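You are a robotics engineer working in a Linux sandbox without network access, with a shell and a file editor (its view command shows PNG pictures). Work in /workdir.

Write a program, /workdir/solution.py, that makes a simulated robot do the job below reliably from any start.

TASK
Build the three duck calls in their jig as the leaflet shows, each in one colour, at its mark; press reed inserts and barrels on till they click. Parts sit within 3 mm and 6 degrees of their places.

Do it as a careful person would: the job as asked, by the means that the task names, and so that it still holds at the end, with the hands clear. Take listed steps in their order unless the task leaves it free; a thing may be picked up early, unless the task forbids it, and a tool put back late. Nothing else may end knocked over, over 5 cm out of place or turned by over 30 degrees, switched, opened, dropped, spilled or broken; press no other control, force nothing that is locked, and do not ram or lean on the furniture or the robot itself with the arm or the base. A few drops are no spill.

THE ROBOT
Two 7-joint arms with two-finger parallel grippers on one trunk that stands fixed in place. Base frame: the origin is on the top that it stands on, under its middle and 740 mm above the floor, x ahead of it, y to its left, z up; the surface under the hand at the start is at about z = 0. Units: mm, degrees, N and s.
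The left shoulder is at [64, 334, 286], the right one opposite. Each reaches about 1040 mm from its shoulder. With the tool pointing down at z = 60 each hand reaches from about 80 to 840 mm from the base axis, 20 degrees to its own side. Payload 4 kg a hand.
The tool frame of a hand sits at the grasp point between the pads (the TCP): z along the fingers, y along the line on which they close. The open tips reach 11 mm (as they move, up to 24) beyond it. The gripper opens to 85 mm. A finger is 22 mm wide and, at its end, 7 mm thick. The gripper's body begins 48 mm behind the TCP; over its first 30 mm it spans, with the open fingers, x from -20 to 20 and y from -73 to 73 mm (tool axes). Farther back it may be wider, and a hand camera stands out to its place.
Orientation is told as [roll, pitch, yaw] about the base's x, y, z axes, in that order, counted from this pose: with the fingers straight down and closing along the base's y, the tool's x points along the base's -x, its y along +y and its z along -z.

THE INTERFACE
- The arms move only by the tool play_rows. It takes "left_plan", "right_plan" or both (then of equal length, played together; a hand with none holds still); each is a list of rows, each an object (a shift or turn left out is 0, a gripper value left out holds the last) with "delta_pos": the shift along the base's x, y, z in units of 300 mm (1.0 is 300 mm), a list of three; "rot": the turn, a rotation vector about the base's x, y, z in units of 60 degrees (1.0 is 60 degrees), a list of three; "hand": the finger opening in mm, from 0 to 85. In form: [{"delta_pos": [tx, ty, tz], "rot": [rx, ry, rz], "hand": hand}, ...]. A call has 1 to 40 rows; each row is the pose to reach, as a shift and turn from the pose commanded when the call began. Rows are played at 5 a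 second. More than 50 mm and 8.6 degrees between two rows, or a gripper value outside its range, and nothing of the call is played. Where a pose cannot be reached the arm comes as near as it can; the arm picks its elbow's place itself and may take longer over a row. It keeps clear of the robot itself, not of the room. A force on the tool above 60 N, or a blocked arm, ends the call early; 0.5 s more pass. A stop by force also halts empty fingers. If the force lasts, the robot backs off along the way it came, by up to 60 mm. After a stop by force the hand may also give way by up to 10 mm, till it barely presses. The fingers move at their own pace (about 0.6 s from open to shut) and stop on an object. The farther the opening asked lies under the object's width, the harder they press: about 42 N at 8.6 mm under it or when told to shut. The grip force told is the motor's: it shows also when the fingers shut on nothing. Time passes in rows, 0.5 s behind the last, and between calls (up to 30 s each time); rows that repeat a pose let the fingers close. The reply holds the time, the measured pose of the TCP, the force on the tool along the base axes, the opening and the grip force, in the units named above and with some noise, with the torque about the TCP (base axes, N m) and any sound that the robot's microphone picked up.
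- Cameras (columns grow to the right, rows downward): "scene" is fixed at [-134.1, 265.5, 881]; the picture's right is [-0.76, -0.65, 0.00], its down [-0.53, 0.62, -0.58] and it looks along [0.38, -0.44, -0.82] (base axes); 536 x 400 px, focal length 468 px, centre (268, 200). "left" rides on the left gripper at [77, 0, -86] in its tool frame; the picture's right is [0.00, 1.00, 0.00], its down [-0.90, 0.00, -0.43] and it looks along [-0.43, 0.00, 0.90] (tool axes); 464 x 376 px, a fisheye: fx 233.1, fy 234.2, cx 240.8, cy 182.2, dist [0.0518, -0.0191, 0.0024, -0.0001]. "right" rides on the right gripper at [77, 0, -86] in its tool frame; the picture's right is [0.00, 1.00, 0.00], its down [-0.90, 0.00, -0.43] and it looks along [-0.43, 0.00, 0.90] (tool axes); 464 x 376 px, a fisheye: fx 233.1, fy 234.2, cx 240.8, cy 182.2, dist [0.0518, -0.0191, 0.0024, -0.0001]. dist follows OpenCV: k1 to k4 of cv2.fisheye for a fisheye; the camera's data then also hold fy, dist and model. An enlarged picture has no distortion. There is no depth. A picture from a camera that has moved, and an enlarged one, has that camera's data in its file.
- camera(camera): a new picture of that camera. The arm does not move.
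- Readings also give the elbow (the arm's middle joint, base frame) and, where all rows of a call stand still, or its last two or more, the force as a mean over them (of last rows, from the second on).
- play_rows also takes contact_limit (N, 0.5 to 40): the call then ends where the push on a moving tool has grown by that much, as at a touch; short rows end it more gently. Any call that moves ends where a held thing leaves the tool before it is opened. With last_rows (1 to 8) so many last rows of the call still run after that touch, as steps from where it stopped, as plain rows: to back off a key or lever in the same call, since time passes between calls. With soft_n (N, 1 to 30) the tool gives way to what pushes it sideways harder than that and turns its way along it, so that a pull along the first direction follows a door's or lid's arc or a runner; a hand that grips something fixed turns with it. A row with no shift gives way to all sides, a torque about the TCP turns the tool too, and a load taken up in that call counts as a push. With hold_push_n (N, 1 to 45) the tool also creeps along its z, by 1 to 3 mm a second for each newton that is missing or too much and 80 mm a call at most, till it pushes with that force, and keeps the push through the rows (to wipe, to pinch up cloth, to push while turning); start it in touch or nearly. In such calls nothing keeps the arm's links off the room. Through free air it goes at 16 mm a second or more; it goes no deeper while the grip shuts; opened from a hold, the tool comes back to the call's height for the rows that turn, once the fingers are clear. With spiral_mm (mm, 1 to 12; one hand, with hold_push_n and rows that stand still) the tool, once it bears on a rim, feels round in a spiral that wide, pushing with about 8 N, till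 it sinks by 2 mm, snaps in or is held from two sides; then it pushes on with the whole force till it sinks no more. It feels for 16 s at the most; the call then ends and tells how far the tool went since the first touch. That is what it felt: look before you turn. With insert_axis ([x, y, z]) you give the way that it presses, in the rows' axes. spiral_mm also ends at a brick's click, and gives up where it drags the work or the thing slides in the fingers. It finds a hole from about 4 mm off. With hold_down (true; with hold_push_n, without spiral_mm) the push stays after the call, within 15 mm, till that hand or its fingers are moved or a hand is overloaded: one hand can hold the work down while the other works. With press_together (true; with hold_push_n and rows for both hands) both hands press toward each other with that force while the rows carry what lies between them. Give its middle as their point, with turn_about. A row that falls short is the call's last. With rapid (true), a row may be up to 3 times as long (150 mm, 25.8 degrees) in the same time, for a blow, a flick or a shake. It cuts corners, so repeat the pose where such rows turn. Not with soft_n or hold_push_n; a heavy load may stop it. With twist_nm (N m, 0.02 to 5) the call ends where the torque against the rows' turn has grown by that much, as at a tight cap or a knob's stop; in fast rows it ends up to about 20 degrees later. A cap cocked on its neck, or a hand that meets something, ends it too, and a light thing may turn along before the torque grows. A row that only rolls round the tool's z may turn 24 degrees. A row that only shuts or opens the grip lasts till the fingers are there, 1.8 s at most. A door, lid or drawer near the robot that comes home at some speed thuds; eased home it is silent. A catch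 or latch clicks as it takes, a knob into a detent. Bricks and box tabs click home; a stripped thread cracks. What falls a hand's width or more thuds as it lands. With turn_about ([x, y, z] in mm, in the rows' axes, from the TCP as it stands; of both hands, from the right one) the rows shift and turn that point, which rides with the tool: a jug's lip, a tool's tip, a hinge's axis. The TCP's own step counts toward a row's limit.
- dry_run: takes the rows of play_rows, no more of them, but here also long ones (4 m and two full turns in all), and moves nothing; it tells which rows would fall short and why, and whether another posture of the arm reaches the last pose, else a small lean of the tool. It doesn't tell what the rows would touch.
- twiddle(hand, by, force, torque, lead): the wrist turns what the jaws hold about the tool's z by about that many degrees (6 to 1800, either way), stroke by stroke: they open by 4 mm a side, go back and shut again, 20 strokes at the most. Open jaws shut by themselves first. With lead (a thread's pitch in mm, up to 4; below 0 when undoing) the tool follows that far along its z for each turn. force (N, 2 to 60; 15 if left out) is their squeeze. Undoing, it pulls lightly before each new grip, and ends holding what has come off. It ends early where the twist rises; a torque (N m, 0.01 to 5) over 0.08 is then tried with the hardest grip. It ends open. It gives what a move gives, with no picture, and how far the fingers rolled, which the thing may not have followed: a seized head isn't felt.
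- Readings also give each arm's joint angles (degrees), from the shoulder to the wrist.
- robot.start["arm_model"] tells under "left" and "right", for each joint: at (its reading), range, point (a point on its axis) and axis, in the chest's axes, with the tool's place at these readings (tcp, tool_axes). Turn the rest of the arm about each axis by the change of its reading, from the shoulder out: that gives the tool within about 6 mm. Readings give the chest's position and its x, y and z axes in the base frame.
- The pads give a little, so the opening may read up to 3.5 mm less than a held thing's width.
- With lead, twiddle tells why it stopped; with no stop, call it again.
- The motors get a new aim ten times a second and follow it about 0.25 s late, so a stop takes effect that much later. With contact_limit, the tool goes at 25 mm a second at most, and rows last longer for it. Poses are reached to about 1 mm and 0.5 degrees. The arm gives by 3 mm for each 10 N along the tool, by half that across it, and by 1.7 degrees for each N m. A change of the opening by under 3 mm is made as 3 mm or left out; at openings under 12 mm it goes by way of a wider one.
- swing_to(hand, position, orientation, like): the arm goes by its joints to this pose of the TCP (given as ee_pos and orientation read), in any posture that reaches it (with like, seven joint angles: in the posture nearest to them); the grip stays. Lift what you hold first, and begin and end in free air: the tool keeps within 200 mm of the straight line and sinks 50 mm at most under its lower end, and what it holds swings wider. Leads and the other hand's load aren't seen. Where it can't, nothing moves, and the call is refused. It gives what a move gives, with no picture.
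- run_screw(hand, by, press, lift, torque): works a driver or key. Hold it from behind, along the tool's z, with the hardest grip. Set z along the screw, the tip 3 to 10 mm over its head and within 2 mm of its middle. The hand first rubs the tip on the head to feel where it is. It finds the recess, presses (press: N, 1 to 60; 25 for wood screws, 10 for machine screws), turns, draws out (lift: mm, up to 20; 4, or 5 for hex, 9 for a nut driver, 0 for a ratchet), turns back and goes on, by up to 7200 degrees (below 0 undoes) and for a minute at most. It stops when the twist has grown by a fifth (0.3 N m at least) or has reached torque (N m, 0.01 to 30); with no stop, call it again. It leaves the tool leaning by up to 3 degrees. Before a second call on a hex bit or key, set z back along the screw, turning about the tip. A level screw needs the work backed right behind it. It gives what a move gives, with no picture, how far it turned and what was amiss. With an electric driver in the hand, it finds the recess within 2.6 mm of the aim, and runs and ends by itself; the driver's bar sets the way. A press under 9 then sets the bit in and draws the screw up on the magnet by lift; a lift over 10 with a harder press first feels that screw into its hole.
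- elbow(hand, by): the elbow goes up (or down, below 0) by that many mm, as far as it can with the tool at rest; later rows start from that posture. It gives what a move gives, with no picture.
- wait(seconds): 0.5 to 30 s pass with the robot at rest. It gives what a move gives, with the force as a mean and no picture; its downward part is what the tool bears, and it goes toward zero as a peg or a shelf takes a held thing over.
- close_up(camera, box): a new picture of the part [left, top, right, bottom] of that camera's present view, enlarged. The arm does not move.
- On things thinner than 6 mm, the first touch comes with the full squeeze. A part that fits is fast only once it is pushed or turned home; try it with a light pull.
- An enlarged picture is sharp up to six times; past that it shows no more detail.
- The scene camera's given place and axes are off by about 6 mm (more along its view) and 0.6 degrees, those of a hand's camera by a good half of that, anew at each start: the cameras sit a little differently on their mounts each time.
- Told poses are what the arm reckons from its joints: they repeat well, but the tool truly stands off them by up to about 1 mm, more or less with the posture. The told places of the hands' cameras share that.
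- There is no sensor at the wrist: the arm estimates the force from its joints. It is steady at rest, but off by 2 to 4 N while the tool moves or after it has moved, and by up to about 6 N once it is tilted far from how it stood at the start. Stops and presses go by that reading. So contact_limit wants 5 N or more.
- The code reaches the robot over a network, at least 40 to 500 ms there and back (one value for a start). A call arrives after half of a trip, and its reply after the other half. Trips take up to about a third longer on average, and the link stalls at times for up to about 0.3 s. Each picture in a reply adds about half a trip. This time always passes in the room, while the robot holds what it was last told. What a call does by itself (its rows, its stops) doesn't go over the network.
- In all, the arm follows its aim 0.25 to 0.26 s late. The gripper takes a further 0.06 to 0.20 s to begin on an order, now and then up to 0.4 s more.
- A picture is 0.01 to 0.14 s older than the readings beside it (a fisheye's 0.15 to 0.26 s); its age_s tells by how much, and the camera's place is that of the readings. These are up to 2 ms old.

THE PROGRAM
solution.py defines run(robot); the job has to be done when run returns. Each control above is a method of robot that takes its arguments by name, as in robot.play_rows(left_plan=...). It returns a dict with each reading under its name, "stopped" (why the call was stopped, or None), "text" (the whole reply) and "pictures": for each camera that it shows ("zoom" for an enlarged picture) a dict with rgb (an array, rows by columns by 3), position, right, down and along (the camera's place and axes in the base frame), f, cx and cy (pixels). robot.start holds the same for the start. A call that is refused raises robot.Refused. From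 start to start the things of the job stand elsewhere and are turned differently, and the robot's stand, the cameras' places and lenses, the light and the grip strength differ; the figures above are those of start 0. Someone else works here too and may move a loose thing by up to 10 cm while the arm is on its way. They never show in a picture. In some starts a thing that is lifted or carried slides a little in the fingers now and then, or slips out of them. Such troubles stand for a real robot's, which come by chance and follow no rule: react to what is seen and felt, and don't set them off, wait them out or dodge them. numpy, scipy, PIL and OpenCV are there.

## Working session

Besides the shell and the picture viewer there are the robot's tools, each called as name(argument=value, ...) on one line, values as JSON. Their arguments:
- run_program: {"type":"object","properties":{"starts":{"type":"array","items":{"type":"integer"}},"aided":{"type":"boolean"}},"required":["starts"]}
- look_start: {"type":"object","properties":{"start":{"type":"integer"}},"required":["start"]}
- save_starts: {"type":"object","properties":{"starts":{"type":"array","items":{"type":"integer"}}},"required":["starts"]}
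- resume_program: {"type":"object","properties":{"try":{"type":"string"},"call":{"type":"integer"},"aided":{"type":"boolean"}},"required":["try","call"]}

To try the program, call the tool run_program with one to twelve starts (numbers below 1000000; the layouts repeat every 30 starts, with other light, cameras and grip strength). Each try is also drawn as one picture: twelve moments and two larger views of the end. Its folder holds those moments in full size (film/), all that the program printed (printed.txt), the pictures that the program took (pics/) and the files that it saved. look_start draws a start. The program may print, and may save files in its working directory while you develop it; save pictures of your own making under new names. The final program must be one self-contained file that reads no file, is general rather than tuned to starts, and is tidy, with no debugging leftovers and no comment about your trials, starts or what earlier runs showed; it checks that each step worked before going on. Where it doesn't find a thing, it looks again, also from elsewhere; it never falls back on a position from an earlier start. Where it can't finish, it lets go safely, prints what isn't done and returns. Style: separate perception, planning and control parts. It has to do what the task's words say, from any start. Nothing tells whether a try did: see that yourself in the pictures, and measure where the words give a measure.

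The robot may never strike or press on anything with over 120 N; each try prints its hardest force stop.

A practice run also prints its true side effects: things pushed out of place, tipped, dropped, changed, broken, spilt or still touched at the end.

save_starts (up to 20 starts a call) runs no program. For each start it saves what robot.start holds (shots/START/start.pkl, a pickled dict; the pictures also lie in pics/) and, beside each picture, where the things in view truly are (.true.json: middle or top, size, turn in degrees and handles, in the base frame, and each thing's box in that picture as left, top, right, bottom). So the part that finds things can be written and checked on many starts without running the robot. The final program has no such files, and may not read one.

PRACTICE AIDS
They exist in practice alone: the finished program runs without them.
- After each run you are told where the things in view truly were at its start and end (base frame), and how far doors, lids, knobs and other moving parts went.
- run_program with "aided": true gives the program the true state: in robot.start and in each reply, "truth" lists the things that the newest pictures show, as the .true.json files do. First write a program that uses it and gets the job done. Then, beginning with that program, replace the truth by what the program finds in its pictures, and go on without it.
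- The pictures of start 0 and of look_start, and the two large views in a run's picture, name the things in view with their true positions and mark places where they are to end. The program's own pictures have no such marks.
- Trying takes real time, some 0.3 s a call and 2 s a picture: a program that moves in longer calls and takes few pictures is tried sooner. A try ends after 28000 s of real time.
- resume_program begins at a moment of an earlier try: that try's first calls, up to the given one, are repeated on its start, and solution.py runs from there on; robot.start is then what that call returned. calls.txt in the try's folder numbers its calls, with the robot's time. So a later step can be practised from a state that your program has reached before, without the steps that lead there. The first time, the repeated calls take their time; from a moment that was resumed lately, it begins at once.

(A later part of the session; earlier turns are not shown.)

```bash
cd /workdir/src; sed -n 361,700p d_perception.py
```

```text
        upright = max(upright, share)
    note("held", *[f"{s:.2f}{(origin(p - part.pose) @ pads[:3, :3]).round(1)}" for s, p in found])
    swings = pads @ turn(Y, np.arange(-105, 106, 15.0)) @ inverse(pads) @ part.pose
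    fits = [fit(views, part.at(pose), (0.8, 0.3, 1.3, 0, 5, 0), hand, pads) for pose in swings]
    share, pose = best_of((share, pose) for pose, share, _ in fits)
    note("swing", upright, share, angle_between(axis_of(pose), Z))
    swung = share > upright + 0.1 and angle_between(axis_of(pose), Z) > 12
    return None if swung or upright < 0.24 else best_of(found)[1]


def calibrate(camera, jig, views, fingers, finger_view):
    """Set a camera's correction so that its views of the jig and of its own fingers agree.

    Returns the jig's pose, or None if they don't.
    """
    spread = np.array([20, 20, 0.2, 0.15, 0.15, 3, 3, 3, 3, 0.4, 0.4, 0.4])
    fits = [fit([view], jig, (6, 6, 4, 0.5, 0.5, 1.2)) for view in views]
    jig_matches, finger_matches = [matches[0] for _, share, matches in fits if share > 0.5], []
    if len(jig_matches) < 2:
        return None

    def unpacked(x):
        return jig.pose @ shift(x[:3]) @ twist(x[3:6]), shift(x[6:9]) @ twist(x[9:])

    def errors(x):
        pose, correction = unpacked(x)
        return np.concatenate([*(match.errors(pose, match.view.told @ correction) for match in jig_matches),
                               *(match.errors(fingers.pose, match.view.told @ correction) for match in finger_matches),
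                               np.repeat(x / spread * 0.3, 25)])

    for slack in (2.0, 0.7, 0.3):
        solution = least_squares(errors, np.zeros(12), loss="soft_l1", f_scale=0.7)
        pose, camera.correction = unpacked(solution.x)
        _, share, finger_matches = fit([finger_view.unmasked()], fingers, (slack, slack, slack, 0, 0, 0), frame=fingers.pose)
        note("fingers", share, local(fingers.pose, origin(_)))
    note("calibrated", solution.x, origin(pose), heading(pose[:3, 0]), np.median(np.abs(solution.fun[:-300])))
    return pose if share > 0.35 and np.median(np.abs(solution.fun[:-300])) < 1.5 else None


def likeness(views, part, others):
    """How well the colours that the views show on a part are those that it has there, from 0 to 1."""
    matches = [np.zeros(0)]
    for view, (patch, points) in itertools.product(views, part.shape.patches.items()):
        pixels = view.project(placed(part.pose, points[in_sight(view, part, points, others)]))
        matches.append(view.read(view.tint(part.colour if patch == "own" else patch), pixels)[view.read(view.filled, pixels) > 0])
    matches = np.concatenate(matches)
    return matches.sum() / 255 / (len(matches) + 2)


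def table_spots(spacing):
    return lattice(np.arange(-220, 780, spacing), np.arange(-720, 720, spacing), (0,))


def stances(kind, lying):
    """The poses in which a part can rest on the table, with its middle over the origin."""
    if not lying:
        return np.eye(4)[None]
    height, tilt = kind.lying
    return shift(height * Z) @ turn(Z, np.arange(0, 360, 20.0)) @ turn(Y, tilt) @ shift(-kind.shape.middle)


def settled(part):
    """The pose of a part that rests on the table, and stands or lies over the same spot as this one."""
    height, tilt = part.kind.lying if part.lying else (part.shape.length / 2, 180 * part.upside_down)
    axis = axis_of(part.pose)
    levelled = twist(unit(np.cross(Z, axis)) * (tilt - angle_between(axis, Z))) @ part.pose
    return moved_to(levelled, part.middle * (1, 1, 0) + height * Z) @ shift(-part.shape.middle)


def variants(part):
    """The poses of a part that fill about the same room: end for end, and turned about its axis."""
    pivot, either_way = shift(part.middle), part.kind is BARREL or part.lying and part.kind is not BAND
    ends = pivot @ turn(Z if part.lying else X, (0.0, 180.0) if either_way else (0.0,)) @ inverse(pivot) @ part.pose
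    return (ends[:, None] @ turn(Z, np.arange(0, 360, 45.0) if part.kind.keyed else np.zeros(1))).reshape(-1, 4, 4)


def fit_part(views, part, others, slide, swivel, lift=0.0, tip=0.0):
    """Fit a part that may be off by these shifts and turns. Returns a score, from 0 to 2, and its pose."""
    roll = 3 * swivel * part.kind.keyed
    turns = (roll, tip, swivel) if part.lying else (tip, tip, roll)
    frame = shift(part.middle) @ turn(Z, heading(axis_of(part.pose)))
    pose, share, _ = fit(views, part, (slide, slide, lift, *turns), others, frame)
    return 1.5 * share + 0.5 * likeness(views, part.at(pose), others), pose


def best_of(found):
    return max(found, key=lambda item: item[0], default=(0.0, None))


def best_order(scores):
    """The colours for three places, from a score for each place (rows) and colour (columns)."""
    order = max(itertools.permutations(range(3)), key=lambda order: scores[range(3), order].sum())
    return [COLOURS[i] for i in order]


class Scene:
    """What is known of the table."""

    def __init__(self):
        self.leaflet = self.jig = self.block = None
        self.parts = [Thing(f"{colour} {kind.name}", kind.shape, None, kind, colour)
                      for kind in KINDS for colour in (("brass",) * 3 if kind is BAND else COLOURS)]
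        self.calls = {colour: [] for colour in COLOURS}
        self.sockets = {}

    @property
    def things(self):
        return [thing for thing in (self.leaflet, self.jig, self.block, *self.parts) if thing and thing.pose is not None]

    @property
    def loose(self):
        return [part for part in self.parts if not any(part in call for call in self.calls.values())]

    def around(self, thing):
        return [other for other in self.things if other is not thing]

    def home(self, kind, colour):
        return self.jig.pose @ shift((0, self.sockets[colour], kind.home))

    def find_leaflet(self, views):
        def white(poses, points, doubt):
            return showing(views, "white", placed(poses[:, None], points), doubt)

        def rating(poses):
            border = white(poses, LEAFLET.inside, 0.5) - white(poses, LEAFLET.outside, 0)
            return white(poses, LEAFLET.page[None], 1)[:, 0] * (border.mean(1) + border.min(1)) / 2

        spots = lattice(np.arange(250, 850, 12), np.arange(-500, 500, 16), (0,))
        seeds = (shift(spots)[:, None] @ turn(Z, np.arange(-32, 33, 4.0)) @ LEAFLET.STANCE).reshape(-1, 4, 4)
        for score, pose in search(rating, LEAFLET, seeds, (8, 2), keep=12)[:1]:
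            note("leaflet", score, origin(pose))
            if score > 0.27:
                self.leaflet = Thing("leaflet", LEAFLET, pose, berth=8)
                self.leaflet.pose = fit(views, self.leaflet, (5, 4, 0, 0, 0, 1.2), frame=shift(origin(pose)))[0]

    def find_jig(self, views):
        def rating(poses):
            marks = showing(clear, "any", placed(poses[:, None], MARKS))
            return rate(clear, JIG, "dark", poses) * (0.3 + 0.7 * marks.min(1))

        clear = [view.without(self.things) for view in views]
        seeds = seed_poses(clear, JIG, "dark", turn(Z, np.arange(0, 360, 12.0)), table_spots(12))
        candidates = [Thing("jig", JIG, pose) for _, pose in search(rating, JIG, seeds, (6, 4), keep=12)[:3]]
        shares = [edge_support(views, jig, (4, 4, 0, 0, 0, 1), self.things) for jig in candidates]
        note("jig", np.array(shares), [origin(jig.pose) for jig in candidates])
        if max(shares, default=0) > 0.6:
            self.jig = candidates[np.argmax(shares)]
            marks = placed(self.jig.pose, MARKS)
            self.sockets = dict(zip(best_order(np.transpose([showing(views, c, marks) for c in COLOURS])), SOCKETS))

    def colour_under(self, pose):
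        """The colour of the socket that a pose is over, or None."""
        return next((colour for colour in COLOURS if np.hypot(*origin(pose - self.home(BELL, colour))[:2]) < 8), None)

    def open_calls(self, part):
        """The colours of the calls whose next part this can be."""
        return [colour for colour, call in self.calls.items() if part.colour in (colour, "brass") and len(call) == KINDS.index(part.kind)]

    def place_of(self, part):
        """The colour of the call that a loose part stands on as its next part, however far from home; or None."""
        colour = self.colour_under(part.pose)
        return colour if part.upright and colour in self.open_calls(part) else None

    def is_home(self, part):
        colour = self.place_of(part)
        if colour is None or part.kind.clicks and not part.pressed:
            return False
        home = self.home(part.kind, colour)
        off, turned = origin(part.pose - home), np.abs(rotvec_between(home, part.pose)[2]) * part.kind.keyed
        note("home?", off, angle_between(axis_of(part.pose), Z), turned)
        return np.hypot(*off[:2]) < 4 and abs(off[2]) < 2.2 and angle_between(axis_of(part.pose), Z) < 4.5 and turned < 4

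    def adopt(self, part):
        """Count a part that is home as part of its call."""
        if self.is_home(part):
            colour = self.place_of(part)
            part.pose = self.home(part.kind, colour)
            self.calls[colour].append(part)

    def cleared(self, views, part=None):
        """The views without all that is known, but for one part, and could be taken for a part."""
        marks = [Thing("mark", MARK, self.jig.pose @ shift(y * Y)) for y in SOCKETS]
        known = [thing for thing in self.around(part) if thing.kind or thing is self.leaflet]
        return [view.without(known + marks) for view in views]

    def find_block(self, views):
        seeds = seed_poses(views, BLOCK, "pale", turn(Z, np.arange(0, 180, 12.0)), table_spots(8))
        score, pose = best_of(search(lambda poses: rate(views, BLOCK, "pale", poses), BLOCK, seeds, (4, 4)))
        note("block", score)
        self.block = Thing("reed block", BLOCK, pose) if score > 0.4 else None

    def read_block(self, views):
        """From close views of the block: which insert stands in each slot, and how it faces."""
        block, wanted = self.block, {part.colour: part for part in self.loose if part.kind is INSERT}
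        block.pose = fit(views, block, (3, 3, 0, 0, 0, 2), self.around(block))[0]
        slots = block.pose @ shift(np.outer(SLOTS, Y) + SLOT_FLOOR * Z)
        scores = np.transpose([showing(views, colour, placed(slots, COLLAR)) for colour in COLOURS])
        note("slots", scores.ravel())
        for slot, colour in zip(slots, best_order(scores)):
            if colour in wanted:
                part = wanted[colour]
                others, facings = self.around(part), variants(part.at(slot))
                score, pose = best_of(fit_part(views, part.at(facing), others, 0.8, 5) for facing in facings)
                square = min(facings[::4], key=lambda facing: abs(rotvec_between(facing, pose)[2]))
                note("slot", colour, score, origin(pose - slot), rotvec_between(square, pose)[2], heading(pose[:3, 0]))
                if score > SURE:
                    part.pose = moved_to(square, origin(pose)) if abs(rotvec_between(square, pose)[2]) < 12 else pose

    def find_parts(self, views):
        """Find anew the block, and the loose parts that stand or lie on the table as they do at first.

        The others are left without a pose.
        """
        for part in self.loose:
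            part.pose = None
        self.block = None
        clear, known, candidates = self.cleared(views), self.things, []
        self.find_block(clear)
        for part in {part.name: part for part in self.loose if part.kind is not INSERT}.values():
            lying = part.kind is BARREL
            seeds = seed_poses(clear, part.shape, part.colour, stances(part.kind, lying)[:9], table_spots(8 if lying else 5))
            seeds = seeds[self.jig.distance(placed(seeds, part.shape.middle[None])[:, 0] * (1, 1, 0)) > 8]
            found = search(lambda poses: rate(clear, part.shape, part.colour, poses), part.shape, seeds, (3, 7 * lying), keep=8)
            for score, rough in found[:4 if part.kind is BAND else 2]:
                spread = (2.5, 2.5, 0, 0, 0, 3 * lying)
                support, pose = best_of((edge_support(views, part.at(pose), spread, known), pose) for pose in variants(part.at(rough)))
                note(part.name, score, support, origin(pose))
                if score + support > 1.12:
                    candidates.append((score + support, part.at(fit(views, part.at(pose), spread, known)[0])))
        for _, found in sorted(candidates, key=lambda candidate: -candidate[0]):
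            part = next((part for part in self.loose if part.name == found.name and part.pose is None), None)
            if part and all(thing.distance(found.middle[None])[0] > 2 for thing in self.things):
                part.pose = found.pose

    def resting_poses(self, clear, part, spots, keep):
        """The best poses, by tint, of a part that stands or lies over the spots, on the table or on something."""
        low = np.concatenate([stances(part.kind, False), stances(part.kind, True)])
        tops = [thing.distance(spots + 10 * Z) < 20 for thing in (self.jig, self.block) if thing]
        seeds = np.concatenate([seed_poses(clear, part.shape, part.colour, low, spots),
                                seed_poses(clear, part.shape, part.colour, shift(21 * Z) @ low, spots[np.any(tops, axis=0)])])
        upright = axis_of(seeds)[:, 2] > 0.7
        found = [item for group in (seeds[upright], seeds[~upright])
                 for item in search(lambda poses: rate(clear, part.shape, part.colour, poses), part.shape, group, (3, 7), keep)]
        return sorted(found, key=lambda item: -item[0])

    def seated_poses(self, part):
        """The poses of a part on the calls that it may be on, from home upwards."""
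        kind = part.kind
        rises = shift(np.outer(np.arange(0, min(kind.entry - kind.home, 30), 6), Z))
        return [pose for colour in self.open_calls(part) for pose in rises @ self.home(kind, colour)]

    def likely_places(self, views, part):
        """Where a part that has strayed is worth a close look, the likeliest place first."""
        found = self.resting_poses(self.cleared(views, part), part, table_spots(7), 6)
        found += [(0.6 * likeness(views, part.at(pose), self.around(part)), pose) for pose in self.seated_poses(part)]
        if not found:
            return []
        scores, poses = (np.array(column) for column in zip(*found))
        best = [i for i in best_apart(part.shape, poses, scores, 4, 40) if scores[i] > 0.15]
        note("likely", part.name, [(round(float(scores[i]), 2), part.at(poses[i]).middle.round()) for i in best])
        return [part.at(poses[i]).middle for i in best]

    def intrudes(self, part, pose, depth):
        """Whether a part, if it lay at a pose, would reach so deep into something else."""
        core = placed(pose, part.shape.core)
        return part.at(pose).lying and any(thing.shape.depth(local(thing.pose, core)).max() > depth + thing.berth
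                                           for thing in self.around(part))

    def examine(self, views, part, place):
        """Find a part, however it stands or lies, in close views of a place. Returns whether it is there."""
        others = self.around(part)
        spots = place * (1, 1, 0) + lattice(*[np.arange(-32, 33, 4)] * 2, (0,))
        found = self.resting_poses(self.cleared(views, part), part, spots, 4)
        found = [(score, pose) for score, pose in found if not self.intrudes(part, pose, 5)]
        rough = [pose for score, pose in found[:4] if score > 0.5 * found[0][0]]
        rough += [pose for pose in self.seated_poses(part) if np.hypot(*(origin(pose) - place)[:2]) < 30]
        trials = [part.at(pose) for pose in rough for pose in variants(part.at(pose))]
        trials = sorted(trials, key=lambda trial: -likeness(views, trial, others))[:24]
        fits = sorted((fit_part(views, trial, others, 3, 6, 2.5, 3) for trial in trials), key=lambda item: -item[0])[:3]
        fits += [fit_part(views, part.at(pose), others, 3, 5, 5, 10) for _, pose in fits]
        score, pose = best_of(fit_part(views, part.at(pose), others, 1, 2, 1, 2) for _, pose in fits if not self.intrudes(part, pose, 2))
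        note("examine", part.name, np.array([f[0] for f in found[:4]]), np.array([f[0] for f in fits]), score, pose is not None and (part.at(pose).middle, axis_of(pose), pose[:3, 0]))
        if score < SURE:
            return False
        turned_over = part.kind is BAND and axis_of(pose)[2] < 0
        part.pose = pose @ shift(part.shape.length * Z) @ turn(X, 180) if turned_over else pose
        if np.abs(placed(settled(part), part.shape.core) - placed(part.pose, part.shape.core)).max() < 2.5:
            part.pose = settled(part)
        return True

    def find_near(self, view, part):
        """Look for a part close to where it was, and update its pose. Returns whether it shows there."""
        others, swivel = self.around(part), 2.5 if part.lying else 0.4
        seeds = shift(lattice(*[np.arange(-15, 16, 2.5)] * 2, (0,))) @ part.pose
        found = search(lambda poses: rate([view], part.shape, part.colour, poses), part.shape, seeds, (1.5, 4 * part.lying), 2)
        rough = [part.pose, *(pose for _, pose in found)]
        score, pose = best_of(fit_part([view], part.at(pose), others, 2.5, swivel) for pose in rough)
        if part.kind is BARREL and part.lying:
            other_score, other_pose = fit_part([view], part.at(variants(part.at(pose))[1]), others, 2.5, swivel)
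            note("other end", other_score)
            score, pose = best_of([(score, pose), (other_score - 0.1, other_pose)])
        note("near", part.name, score, origin(pose - part.pose), rotvec_between(part.pose, pose))
        part.pose = pose
        return score > LIKELY

    def seen_goal(self, view, goal):
        """Where one view shows a goal on the jig: over its socket, or over the bell that stands there."""
        jig = fit([view], self.jig, (1, 1, 0.5, 0, 0, 0.15), self.around(self.jig))[0]
        offset = origin(jig @ inverse(self.jig.pose) @ goal - goal)
        note("jig", offset)
        for bell in self.calls[self.colour_under(goal)][:1]:
            pose, share, _ = fit([view], bell.at(shift(offset) @ bell.pose), (0.5, 0.5, 0, 0, 0, 0), self.around(bell))
            note("bell", share, origin(pose - bell.pose))
            if share > 0.3:
                offset = origin(pose - bell.pose)
        return shift(offset * (1, 1, 0)) @ goal

    def shows(self, view, part):
        """Whether a part shows where it is thought to be."""
        score, _ = fit_part([view], part, self.around(part), 1.5, 1.5, 1.5)
        note("done", score)
        return score > LIKELY

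    def verify(self, views, part):
        """Measure a part of a call in close views; one that isn't home counts as loose again."""
        self.calls[self.colour_under(part.pose)].remove(part)
        for slack in (1, 0.4):
            score, part.pose = fit_part(views, part, self.around(part), 2 * slack, 2 * slack, 3 * slack, 2 * slack)
        note("verify", part.name, score)
        if score > LIKELY:
            self.adopt(part)
```

```bash
cd /workdir/src; cat e_planning.py f_hand.py
```

```text
# ======================================================================================
# Planning
# ======================================================================================

HIGH = 350.0
BACK_OFF = 65.0
TIP_PAST_AXIS = 8.0
PALM_ROOM = 55.0  # how far a part may reach from the grip towards the palm
SWIVELS = np.array([0.0, -20, 20, -40, 40])
MIN_SLACK = 7.0
SHUT = Hold(0, 0, 0)
ROLLS = ((8, 32), (2, 20), (-4, 10))  # how far behind a part's top the fingertips touch it, and their stroke


@dataclass
class Transfer:
    """How one hand takes a part to its goal."""
    side: str
    posture: np.ndarray  # at the entry, high above the part
    grip: np.ndarray     # the tool's pose in the part's frame
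    route: np.ndarray    # tool poses from above the part to above its goal
    goal: np.ndarray     # the part's pose at the end
    hold: Hold
    cost: float


def grip_poses(part, hold, spin, lean):
    """The tool's poses in a part's frame: spun about the part's axis, and leaning from it about the closing line."""
    kind, cos, sin = part.kind, np.abs(np.cos(np.radians(lean))), np.abs(np.sin(np.radians(lean)))
    under_palm = kind.shape.length - (PALM_ROOM - kind.shape.radius * sin) / np.maximum(cos, 1e-3)
    height = np.maximum(hold.floor + TIP_PAST_AXIS * cos + PAD_HALF_WIDTH * sin, under_palm * (np.abs(lean) < 90))
    grips = (shift(height[:, None] * Z) @ tool_pose(np.zeros(3), pitch=lean, yaw=spin)
             @ shift((TIP_PAST_AXIS - fingertip(hold.width)) * Z))
    if not part.lying:
        return grips
    # Where the table is in the way, the pads' lowest corners take the part, nearer to its foot.
    excess = np.maximum(TIP_PAST_AXIS * sin + PAD_HALF_WIDTH * cos + 1.5 - kind.lying[0], 0)
    return shift(excess[:, None] * (part.pose[2, :3] - 2 * Z)) @ grips


def backed_off(pose, distance=BACK_OFF):
    return pose @ shift(-distance * Z)


def legs(poses, counts):
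    """Straight paths through stacks of poses; the first pose is left out."""
    return np.stack([blend(a, b, t) for a, b, n in zip(poses, poses[1:], counts) for t in np.arange(1, n + 1) / n], 1)


def routes(first, last, spin, pivot, curved, steps=12):
    """Paths from first to last that turn the tool by spin, straight or in an arc about pivot."""
    a, b = origin(first) - pivot, origin(last) - pivot
    sweep = np.where(curved, wrap(heading(b) - heading(a)), 0.0)
    b = (turn(Z, -sweep)[:, :3, :3] @ b[..., None])[..., 0]
    tilt = rotvec_between(first, turn(Z, -spin) @ last)
    return np.stack([moved_to(turn(Z, t * spin) @ twist(t * tilt) @ first,
                              pivot + (turn(Z, t * sweep)[:, :3, :3] @ (a + t * (b - a))[..., None])[..., 0])
                     for t in np.linspace(0, 1, steps + 1)], 1)


class Planner:
    """Chooses hands, grips, postures and routes that keep clear of everything known."""

    def __init__(self, arms, scene):
        self.arms, self.scene = arms, scene
        self.random = np.random.default_rng(0)
        self.parked = {side: self.hover_posture(side, tool_pose((190, 620 * arm.outward, 380), yaw=-60 * arm.outward))
                       for side, arm in arms.items()}

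    def hover_posture(self, side, pose):
        arm = self.arms[side]
        options = arm.solve(np.tile(pose, (len(SWIVELS), 1, 1)), SWIVELS)
        return options[np.argmin(np.abs(SWIVELS) / 40 + np.maximum(0, 25 - arm.slack(options)))]

    def room(self, centres, radii, rods, ignore=()):
        """The least gap between spheres and the things and rods, for each set of spheres."""
        gap = np.full(centres.shape[:-1], np.inf)
        low = centres[..., 2] - radii < 330
        for thing in self.scene.things:
            if thing not in ignore:
                gap[low] = np.minimum(gap[low], thing.distance(centres[low]))
        for start, end, radius in rods:
            gap = np.minimum(gap, rod_distance(centres, start, end, radius + 8))
        return (gap - radii).min(-1)

    def other_arm(self, side):
        other = SIDES[1 - SIDES.index(side)]
        return self.arms[other].rods(self.parked[other])

    def hand_room(self, side, poses, opening, ignore=()):
        hand = hand_spheres(opening)
        centres, radii = placed(poses, hand[:, :3]), hand[:, 3]
        rods = [*MAST, *self.other_arm(side), *self.arms[side].rods(self.parked[side])[:2]]
        table = (centres[..., 2] - radii)[..., radii > 5].min(-1) - 4
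        return np.minimum(self.room(centres, radii, rods, ignore), table)

    def link_room(self, side, q):
        centres, radii = self.arms[side].link_spheres(q)
        return self.room(centres, radii, [*MAST, *self.other_arm(side)])

    def swing_room(self, side, q, start=None):
        """The least room of the arm on its swing to each posture, from a start or from where it is parked."""
        start = self.parked[side] if start is None else start
        way = start + np.linspace(0, 1, 12)[1:-1, None] * (q[..., None, :] - start)
        poses = self.arms[side].pose(way)
        poses = at_height(poses, np.maximum(origin(poses)[..., 2], HIGH))
        return np.minimum(self.hand_room(side, poses, 85), self.link_room(side, way)).min(-1)

    def strain(self, side, q, path):
        """A cost for postures along paths: infinite where the arm can't follow."""
        arm = self.arms[side]
        slack = arm.slack(q).min(1)
        miss = np.linalg.norm(origin(arm.pose(q)) - origin(path), axis=-1).max(1)
        cost = np.maximum(0, 25 - slack) / 6 + np.maximum(0, 45 - q[..., 3].min(1)) / 10
        return np.where((slack > MIN_SLACK) & (miss < 3) & (q[..., 3].min(1) > 20), cost, np.inf)

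    @staticmethod
    def crowding(room):
        return np.where(room > 0, np.maximum(0, 16 - room) / 4, np.inf)

    def viewpoint(self, side, place, lean, yaw):
        """A cost, a high posture and the poses under it from which to see a place; or None."""
        arm = self.arms[side]
        outward = unit((place - arm.shoulder) * (1, 1, 0))
        aim = shift(place) @ twist(lean * np.cross(Z, outward)) @ tool_pose(np.zeros(3), yaw=yaw)
        high, low = (backed_off(aim, (z - place[2]) / np.cos(np.radians(lean))) @ shift(x * X)
                     for z, x in ((HIGH, 35), (max(190, place[2] + 110), 10)))
        path, q = legs([high[None], low[None]], [5]), self.hover_posture(side, high)
        cost = self.strain(side, arm.track(q[None], path), path)[0] + abs(q[2]) / 60 + abs(np.sin(np.radians(yaw))) + abs(lean) / 10
        if np.isinf(cost) or min(self.hand_room(side, high, 85), self.link_room(side, q), self.swing_room(side, q)) < 0:
            return None
        return (cost, q, [high, low]) if self.hand_room(side, path, 85).min() > 10 else (cost + 2, q, [high])

    def viewpoints(self, side, place):
        """A cost and two ways to see a place, from opposite sides if possible. The hand leans only where it has to."""
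        found = []
        for leans in ((0,), (30, -30)):
            found += [(yaw, *way) for lean in leans for yaw in np.arange(0, 360, 20.0) if (way := self.viewpoint(side, place, lean, yaw))]
            if len(found) > 3:
                break
        pairs = [(a[1] + b[1] - abs(wrap(a[0] - b[0])) / 30, [a[2:], b[2:]]) for a, b in itertools.combinations(found, 2)]
        return min(pairs, key=lambda pair: pair[0], default=(np.inf, [way[2:] for way in found]))

    @staticmethod
    def grips(part, awkward):
        """A hold, the grips there that are worth trying, and how little each is liked; awkward ones are a last resort."""
        level, hold = heading(part.pose[2, :3]), part.kind.holds[-1 if awkward and not part.upright else 0]
        hold = replace(hold, opening=hold.width + 8) if awkward else hold
        if part.upright:
            spins = (0, 180) if part.kind.keyed and not awkward else level + np.arange(0, 360, 30)
            spin, lean = np.reshape(np.meshgrid(spins, np.arange(-60, 61, 15) if awkward else np.arange(-30, 31, 15)), (2, -1))
            return hold, grip_poses(part, hold, spin, lean), np.maximum(lean / 5, -lean / 8)
        if part.upside_down:
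            spin, lean = np.reshape(np.meshgrid(np.arange(0, 360, 30), (-145, -130, -115, 115, 130, 145)), (2, -1))
            return hold, grip_poses(part, hold, spin, lean), np.abs(np.abs(lean) - 135) / 10
        lean, flipped = np.reshape(np.meshgrid((45, 60, 75, 90, 110, 130, 145) if awkward else (35, 45, 55, 65), (0, 1)), (2, -1))
        camera_under = np.where(flipped, lean < 90, lean > 90)
        costs = np.abs(lean - (80 if awkward else 45)) / 10 + 3 * camera_under
        return hold, grip_poses(part, hold, level + 180 * (1 - flipped), lean * (2 * flipped - 1)), costs

    def stacked_with(self, part, *poses):
        """A part, and the others on the axes of the poses: the fingers work closely around these."""
        return [part, *(thing for thing in self.scene.things if thing.kind and thing.upright and any(
            np.hypot(*origin(thing.pose - pose)[:2]) < 8 for pose in poses))]

    def approaches(self, side, part, grips, costs, opening):
        """For each way to reach the part: the grip's index, the postures at entry and grasp, and a cost."""
        arm, grasps = self.arms[side], part.pose @ grips
        above = backed_off(grasps)
        path = legs([grasps, grasps, above, arm.raised(above, HIGH)], (1, 4, 6))
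        costs = costs + self.crowding(self.hand_room(side, path, opening, self.stacked_with(part, part.pose)).min(1))
        index = np.repeat(np.flatnonzero(np.isfinite(costs)), len(SWIVELS))
        if not len(index):
            return index, None, None, None
        swivel = np.resize(SWIVELS, len(index))
        q = arm.track(arm.solve(grasps[index], swivel), path[index])
        costs = costs[index] + np.abs(swivel) / 50 + self.strain(side, q, path[index]) + self.crowding(self.link_room(side, q).min(1))
        best = np.argsort(costs)[:min(40, np.isfinite(costs).sum())]
        best = best[self.swing_room(side, q[best, -1]) > 0]
        return index[best], q[best, -1], q[best, 0], costs[best]

    def transfer(self, part, goals, awkward=False, variety=0.0):
        """The best way to bring a part to one of the goals, or None. With variety, less liked ways get their turn."""
        hold, grips, costs = self.grips(part, awkward)
        found = [self.transfer_by(side, part, goals, hold, grips, costs + self.random.uniform(0, variety, len(costs))) for side in SIDES]
        return min(filter(None, found), key=lambda plan: plan.cost, default=None)

    def resting_places(self, part):
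        """Poses in which to put a part down on the freest spots within easy reach: as it is, or on its side if upside down."""
        spots = lattice(np.arange(240, 481, 30), np.arange(-480, 481, 30), (20,))
        spots = spots[np.all([np.hypot(*(spots - arm.shoulder).T[:2]) > 270 for arm in self.arms.values()], axis=0)]
        room = np.min([thing.distance(spots) for thing in self.scene.around(part)], axis=0)
        merit = np.minimum(room, 130) - 0.05 * np.linalg.norm(spots - part.middle, axis=1)
        spots = spots[best_apart(part.shape, shift(spots), merit * (room > 55), 4, 90)] * (1, 1, 0)
        spins = turn(Z, np.arange(0, 360, 30.0))
        stance = stances(part.kind, True)[0] @ spins if part.upside_down else shift(-part.middle * (1, 1, 0)) @ settled(part)
        return (shift(spots)[:, None, None] @ spins[:, None] @ stance).reshape(-1, 4, 4)

    def supposing(self, part, pose, plan):
        """The result of some planning, if a part were at another pose."""
        actual, part.pose = part.pose, pose
        result, part.pose = plan(), actual
        return result

    def detour(self, part, goals, variety=0.0):
        """A way to put a part down somewhere from where it can be brought to the goals, or None."""
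        places, found = self.resting_places(part), []
        while len(places) and len(found) < 4:
            plan = self.transfer(part, places, False, variety) or self.transfer(part, places, True, variety)
            if plan is None:
                break
            onward = self.supposing(part, plan.goal, lambda: self.transfer(part, goals))
            if onward:
                found.append((-plan.cost - 2 * onward.cost, plan))
            alike = (np.linalg.norm(origin(places - plan.goal), axis=1) < 85) & (angle_between(axis_of(places), axis_of(plan.goal)) < 50)
            places = places[~alike]
        return best_of(found)[1]

    def stroke(self, part, way, distance):
        """The best way to move a lying part under the shut fingertips, or None: it is dragged lengthwise or rolled sideways."""
        rolling = abs(way @ axis_of(part.pose)) < 0.5 and not part.kind.keyed
        strokes, yaws = (ROLLS, (0, 180)) if rolling else (((0, distance), (-3, distance - 3)), (0, 90, 180, 270))
        leans = (0, -20, 20, -35, 35, -48, 48, -58, 58)
        behind, length, yaw, lean = np.array([(*stroke, yaw, lean) for stroke in strokes for yaw in yaws for lean in leans]).T
        tips = part.middle + (part.shape.radius + 6 * np.abs(np.sin(np.radians(lean))))[:, None] * Z - behind[:, None] * way
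        touches = shift(tips) @ tool_pose(np.zeros(3), roll=lean, yaw=heading(way) + yaw) @ shift(-fingertip(0) * Z)
        ends = shift(length[:, None] * way) @ touches
        path = legs([touches, ends, backed_off(ends)], (8, 2))
        found = []
        for side in SIDES:
            costs = self.crowding(self.hand_room(side, path, 0, [part]).min(1)) + np.abs(lean) / 10 - length / 5
            index, entries, starts, costs = self.approaches(side, part, inverse(part.pose) @ touches, costs, 0)
            if len(index):
                q = self.arms[side].track(starts, path[index])
                costs = costs + self.strain(side, q, path[index]) + self.crowding(self.link_room(side, q).min(1))
                best, i = costs.argmin(), index[costs.argmin()]
                goal = shift(length[i] / (2 if rolling else 1) * way) @ part.pose
                found.append(Transfer(side, entries[best], inverse(part.pose) @ touches[i], np.array([touches[i], ends[i]]), goal, SHUT, costs[best]))
        return min((plan for plan in found if np.isfinite(plan.cost)), key=lambda plan: plan.cost, default=None)

    def way_out(self, part, goals):
        """A stroke that moves a lying part towards the nearest place where it can be taken, or else has more room; or None."""
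        def gap(points):
            return min(thing.distance(points).min() for thing in self.scene.around(part))

        along = unit(axis_of(part.pose) * (1, 1, 0))
        roomier = [(gap(part.middle[None]) + 5, None)]
        for distance, way in itertools.product((20, 40, 65, 100), (np.cross(Z, along), np.cross(along, Z), along, -along)):
            poses = shift(np.linspace(10, distance, 10)[:, None] * way) @ part.pose
            if gap(placed(poses, part.shape.core)) > 1 and (plan := self.stroke(part, way, distance)):
                if self.supposing(part, poses[-1], lambda: self.transfer(part, goals) or self.detour(part, goals)):
                    return plan
                roomier.append((gap(part.at(poses[-1]).middle[None]), plan))
        return best_of(roomier)[1]

    def transfer_by(self, side, part, goals, hold, grips, costs):
        near = self.stacked_with(part, part.pose, goals[0])
        arm, kind = self.arms[side], part.kind
        index, entries, starts, costs = self.approaches(side, part, grips, costs, hold.opening)
        if not len(index):
            return None
        places = goals[None] @ grips[index][:, None]
        level = np.abs(places[..., 2, 1]) < 0.2
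        leaving = np.stack([places, backed_off(places, BACK_OFF / 2), backed_off(places), shift(40 * Z) @ places], 2)
        costs = np.where(level, costs[:, None], np.inf)
        costs[level] += self.crowding(self.hand_room(side, leaving[level], hold.opening, near).min(1))
        tallest = max((placed(thing.pose, thing.shape.hull)[:, 2].max() for thing in self.scene.around(part) if thing.kind), default=0)
        low = max(tallest, kind.entry) + 30
        best = None
        for curved, foot, surcharge in ((False, low, 0), (True, low, 0.3), (True, 300, 2)):
            pick, goal = np.nonzero(costs + surcharge < (best.cost if best else np.inf))
            grasps, ends = part.pose @ grips[index[pick]], places[pick, goal]
            spin = wrap(heading(ends[:, :3, 1]) - heading(grasps[:, :3, 1]))
            both = np.r_[np.arange(len(spin)), np.flatnonzero(np.abs(spin) > 90)]
            spin = np.r_[spin, (spin - 360 * np.sign(spin))[both[len(spin):]]]
            cost = costs[pick, goal][both] + surcharge + np.abs(spin) / 240
            keep = np.argsort(cost)[:300]
            if not len(keep):
                continue
            spin, cost, (pick, goal, grasps, ends) = spin[keep], cost[keep], (v[both[keep]] for v in (pick, goal, grasps, ends))
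            height = foot + origin(ends)[:, 2] - origin(goals[goal])[:, 2]
            route = routes(at_height(grasps, height), at_height(ends, height), spin, arm.shoulder * (1, 1, 0), curved)
            away = backed_off(ends)
            path = np.concatenate([legs([grasps, route[:, 0]], [5]), route[:, 1:],
                                   legs([route[:, -1], ends, away, arm.raised(away, HIGH)], (4, 2, 4))], 1)
            q = arm.track(starts[pick], path)
            cost = cost + self.strain(side, q, path)
            for i in np.argsort(cost)[:min(40, np.isfinite(cost).sum())]:
                if best and cost[i] >= best.cost:
                    break
                grip = grips[index[pick[i]]]
                load = placed(route[i] @ inverse(grip), np.linspace(0, kind.shape.length, 5)[:, None] * Z)
                room = min(self.hand_room(side, path[i], hold.opening, near).min(), self.link_room(side, q[i]).min(),
                           self.room(load, np.full(5, kind.shape.radius), MAST, near).min())
                total = cost[i] + float(self.crowding(room)) / 2
                if total < (best.cost if best else np.inf):
                    best = Transfer(side, entries[pick[i]], grip, route[i], goals[goal[i]], hold, total)
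        return best


# ======================================================================================
# Control: one hand
# ======================================================================================

GIVE = 0.3  # mm for each newton of push


class Trouble(Exception):
    """A step didn't work."""


class Link:
    """The robot, with its newest readings."""

    def __init__(self, robot):
        self.robot = robot
        self.readings = robot.start
        self.clicked = False

    def call(self, control, **arguments):
        try:
            reply = getattr(self.robot, control)(**arguments)
        except self.robot.Refused as refusal:
            raise Trouble(f"{control} was refused: {refusal}") from refusal
        if "left_ee_pos" in reply:
            self.readings = reply
        self.clicked |= "snap" in str(reply.get("heard"))
        if reply.get("heard") or reply.get("stopped"): note("  heard", self.readings["clock"], reply.get("heard"), str(reply.get("stopped"))[:110])
        return reply


class Hand:
    def __init__(self, side, link):
        self.side, self.link = side, link
        self.unloaded = np.zeros(3)

    def reading(self, name):
        return np.array(self.link.readings[f"{self.side}_{name}"], float)

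    @property
    def pose(self):
        return tool_pose(self.reading("ee_pos"), *self.reading("orientation"))

    @property
    def posture(self):
        return self.reading("joint angles")

    @property
    def opening(self):
        return float(self.reading("grip_width"))

    @property
    def force(self):
        return self.reading("wrist_force")

    @property
    def push(self):
        """The force on the tool since the last tare."""
        return self.force - self.unloaded

    def tare(self):
        self.unloaded = self.force

    def play(self, poses, opening=None, **options):
        start = self.pose
        rows = [{"delta_pos": ((origin(pose) - origin(start)) / 300).tolist(), "rot": (rotvec_between(start, pose) / 60).tolist()}
                for pose in poses]
        if opening is not None:
            rows = [{**row, "hand": float(opening)} for row in rows]
        return self.link.call("play_rows", **{f"{self.side}_plan": rows}, **options)

    def rows_through(self, waypoints, step):
        poses = [self.pose]
        for goal in waypoints:
            last = poses[-1]
            count = int(max(np.linalg.norm(origin(goal) - origin(last)) / step, np.linalg.norm(rotvec_between(last, goal)) / 7)) + 1
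            poses += [blend(last, goal, (i + 1) / count) for i in range(count)]
        return poses[1:]

    def move(self, *waypoints, step=35.0, rest=1, opening=None, **options):
        """Go through the waypoints; returns the reply of the last call, which tells of a stop."""
        poses = self.rows_through(waypoints, step) + [waypoints[-1]] * rest
        for first in range(0, len(poses), 40):
            reply = self.play(poses[first:first + 40], opening, **options)
            if reply["stopped"]:
                break
        return reply

    def go(self, *waypoints, **options):
        """A move through free air that has to arrive."""
        reply = self.move(*waypoints, **options)
        miss = np.linalg.norm(origin(self.pose) - origin(waypoints[-1]))
        if reply["stopped"] or miss > 12:
            raise Trouble(f"the {self.side} hand ended {miss:.0f} mm short: {reply['stopped']}")

    def nudge(self, by):
        self.play([shift(by) @ self.pose] * 2)

    def set_fingers(self, opening):
        return self.play([self.pose] * 3, opening)

    def swing(self, pose, posture):
        reply = self.link.call("swing_to", hand=self.side, position=origin(pose).tolist(),
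                               orientation=tool_angles(pose).tolist(), like=np.asarray(posture).tolist())
        if reply["stopped"]:
            raise Trouble(f"the {self.side} arm's swing was stopped: {reply['stopped']}")

    def pause(self):
        self.link.call("wait", seconds=0.5)

    def zoom(self, box):
        return self.link.call("close_up", camera=self.side, box=[int(v) for v in box])["pictures"]["zoom"]
```

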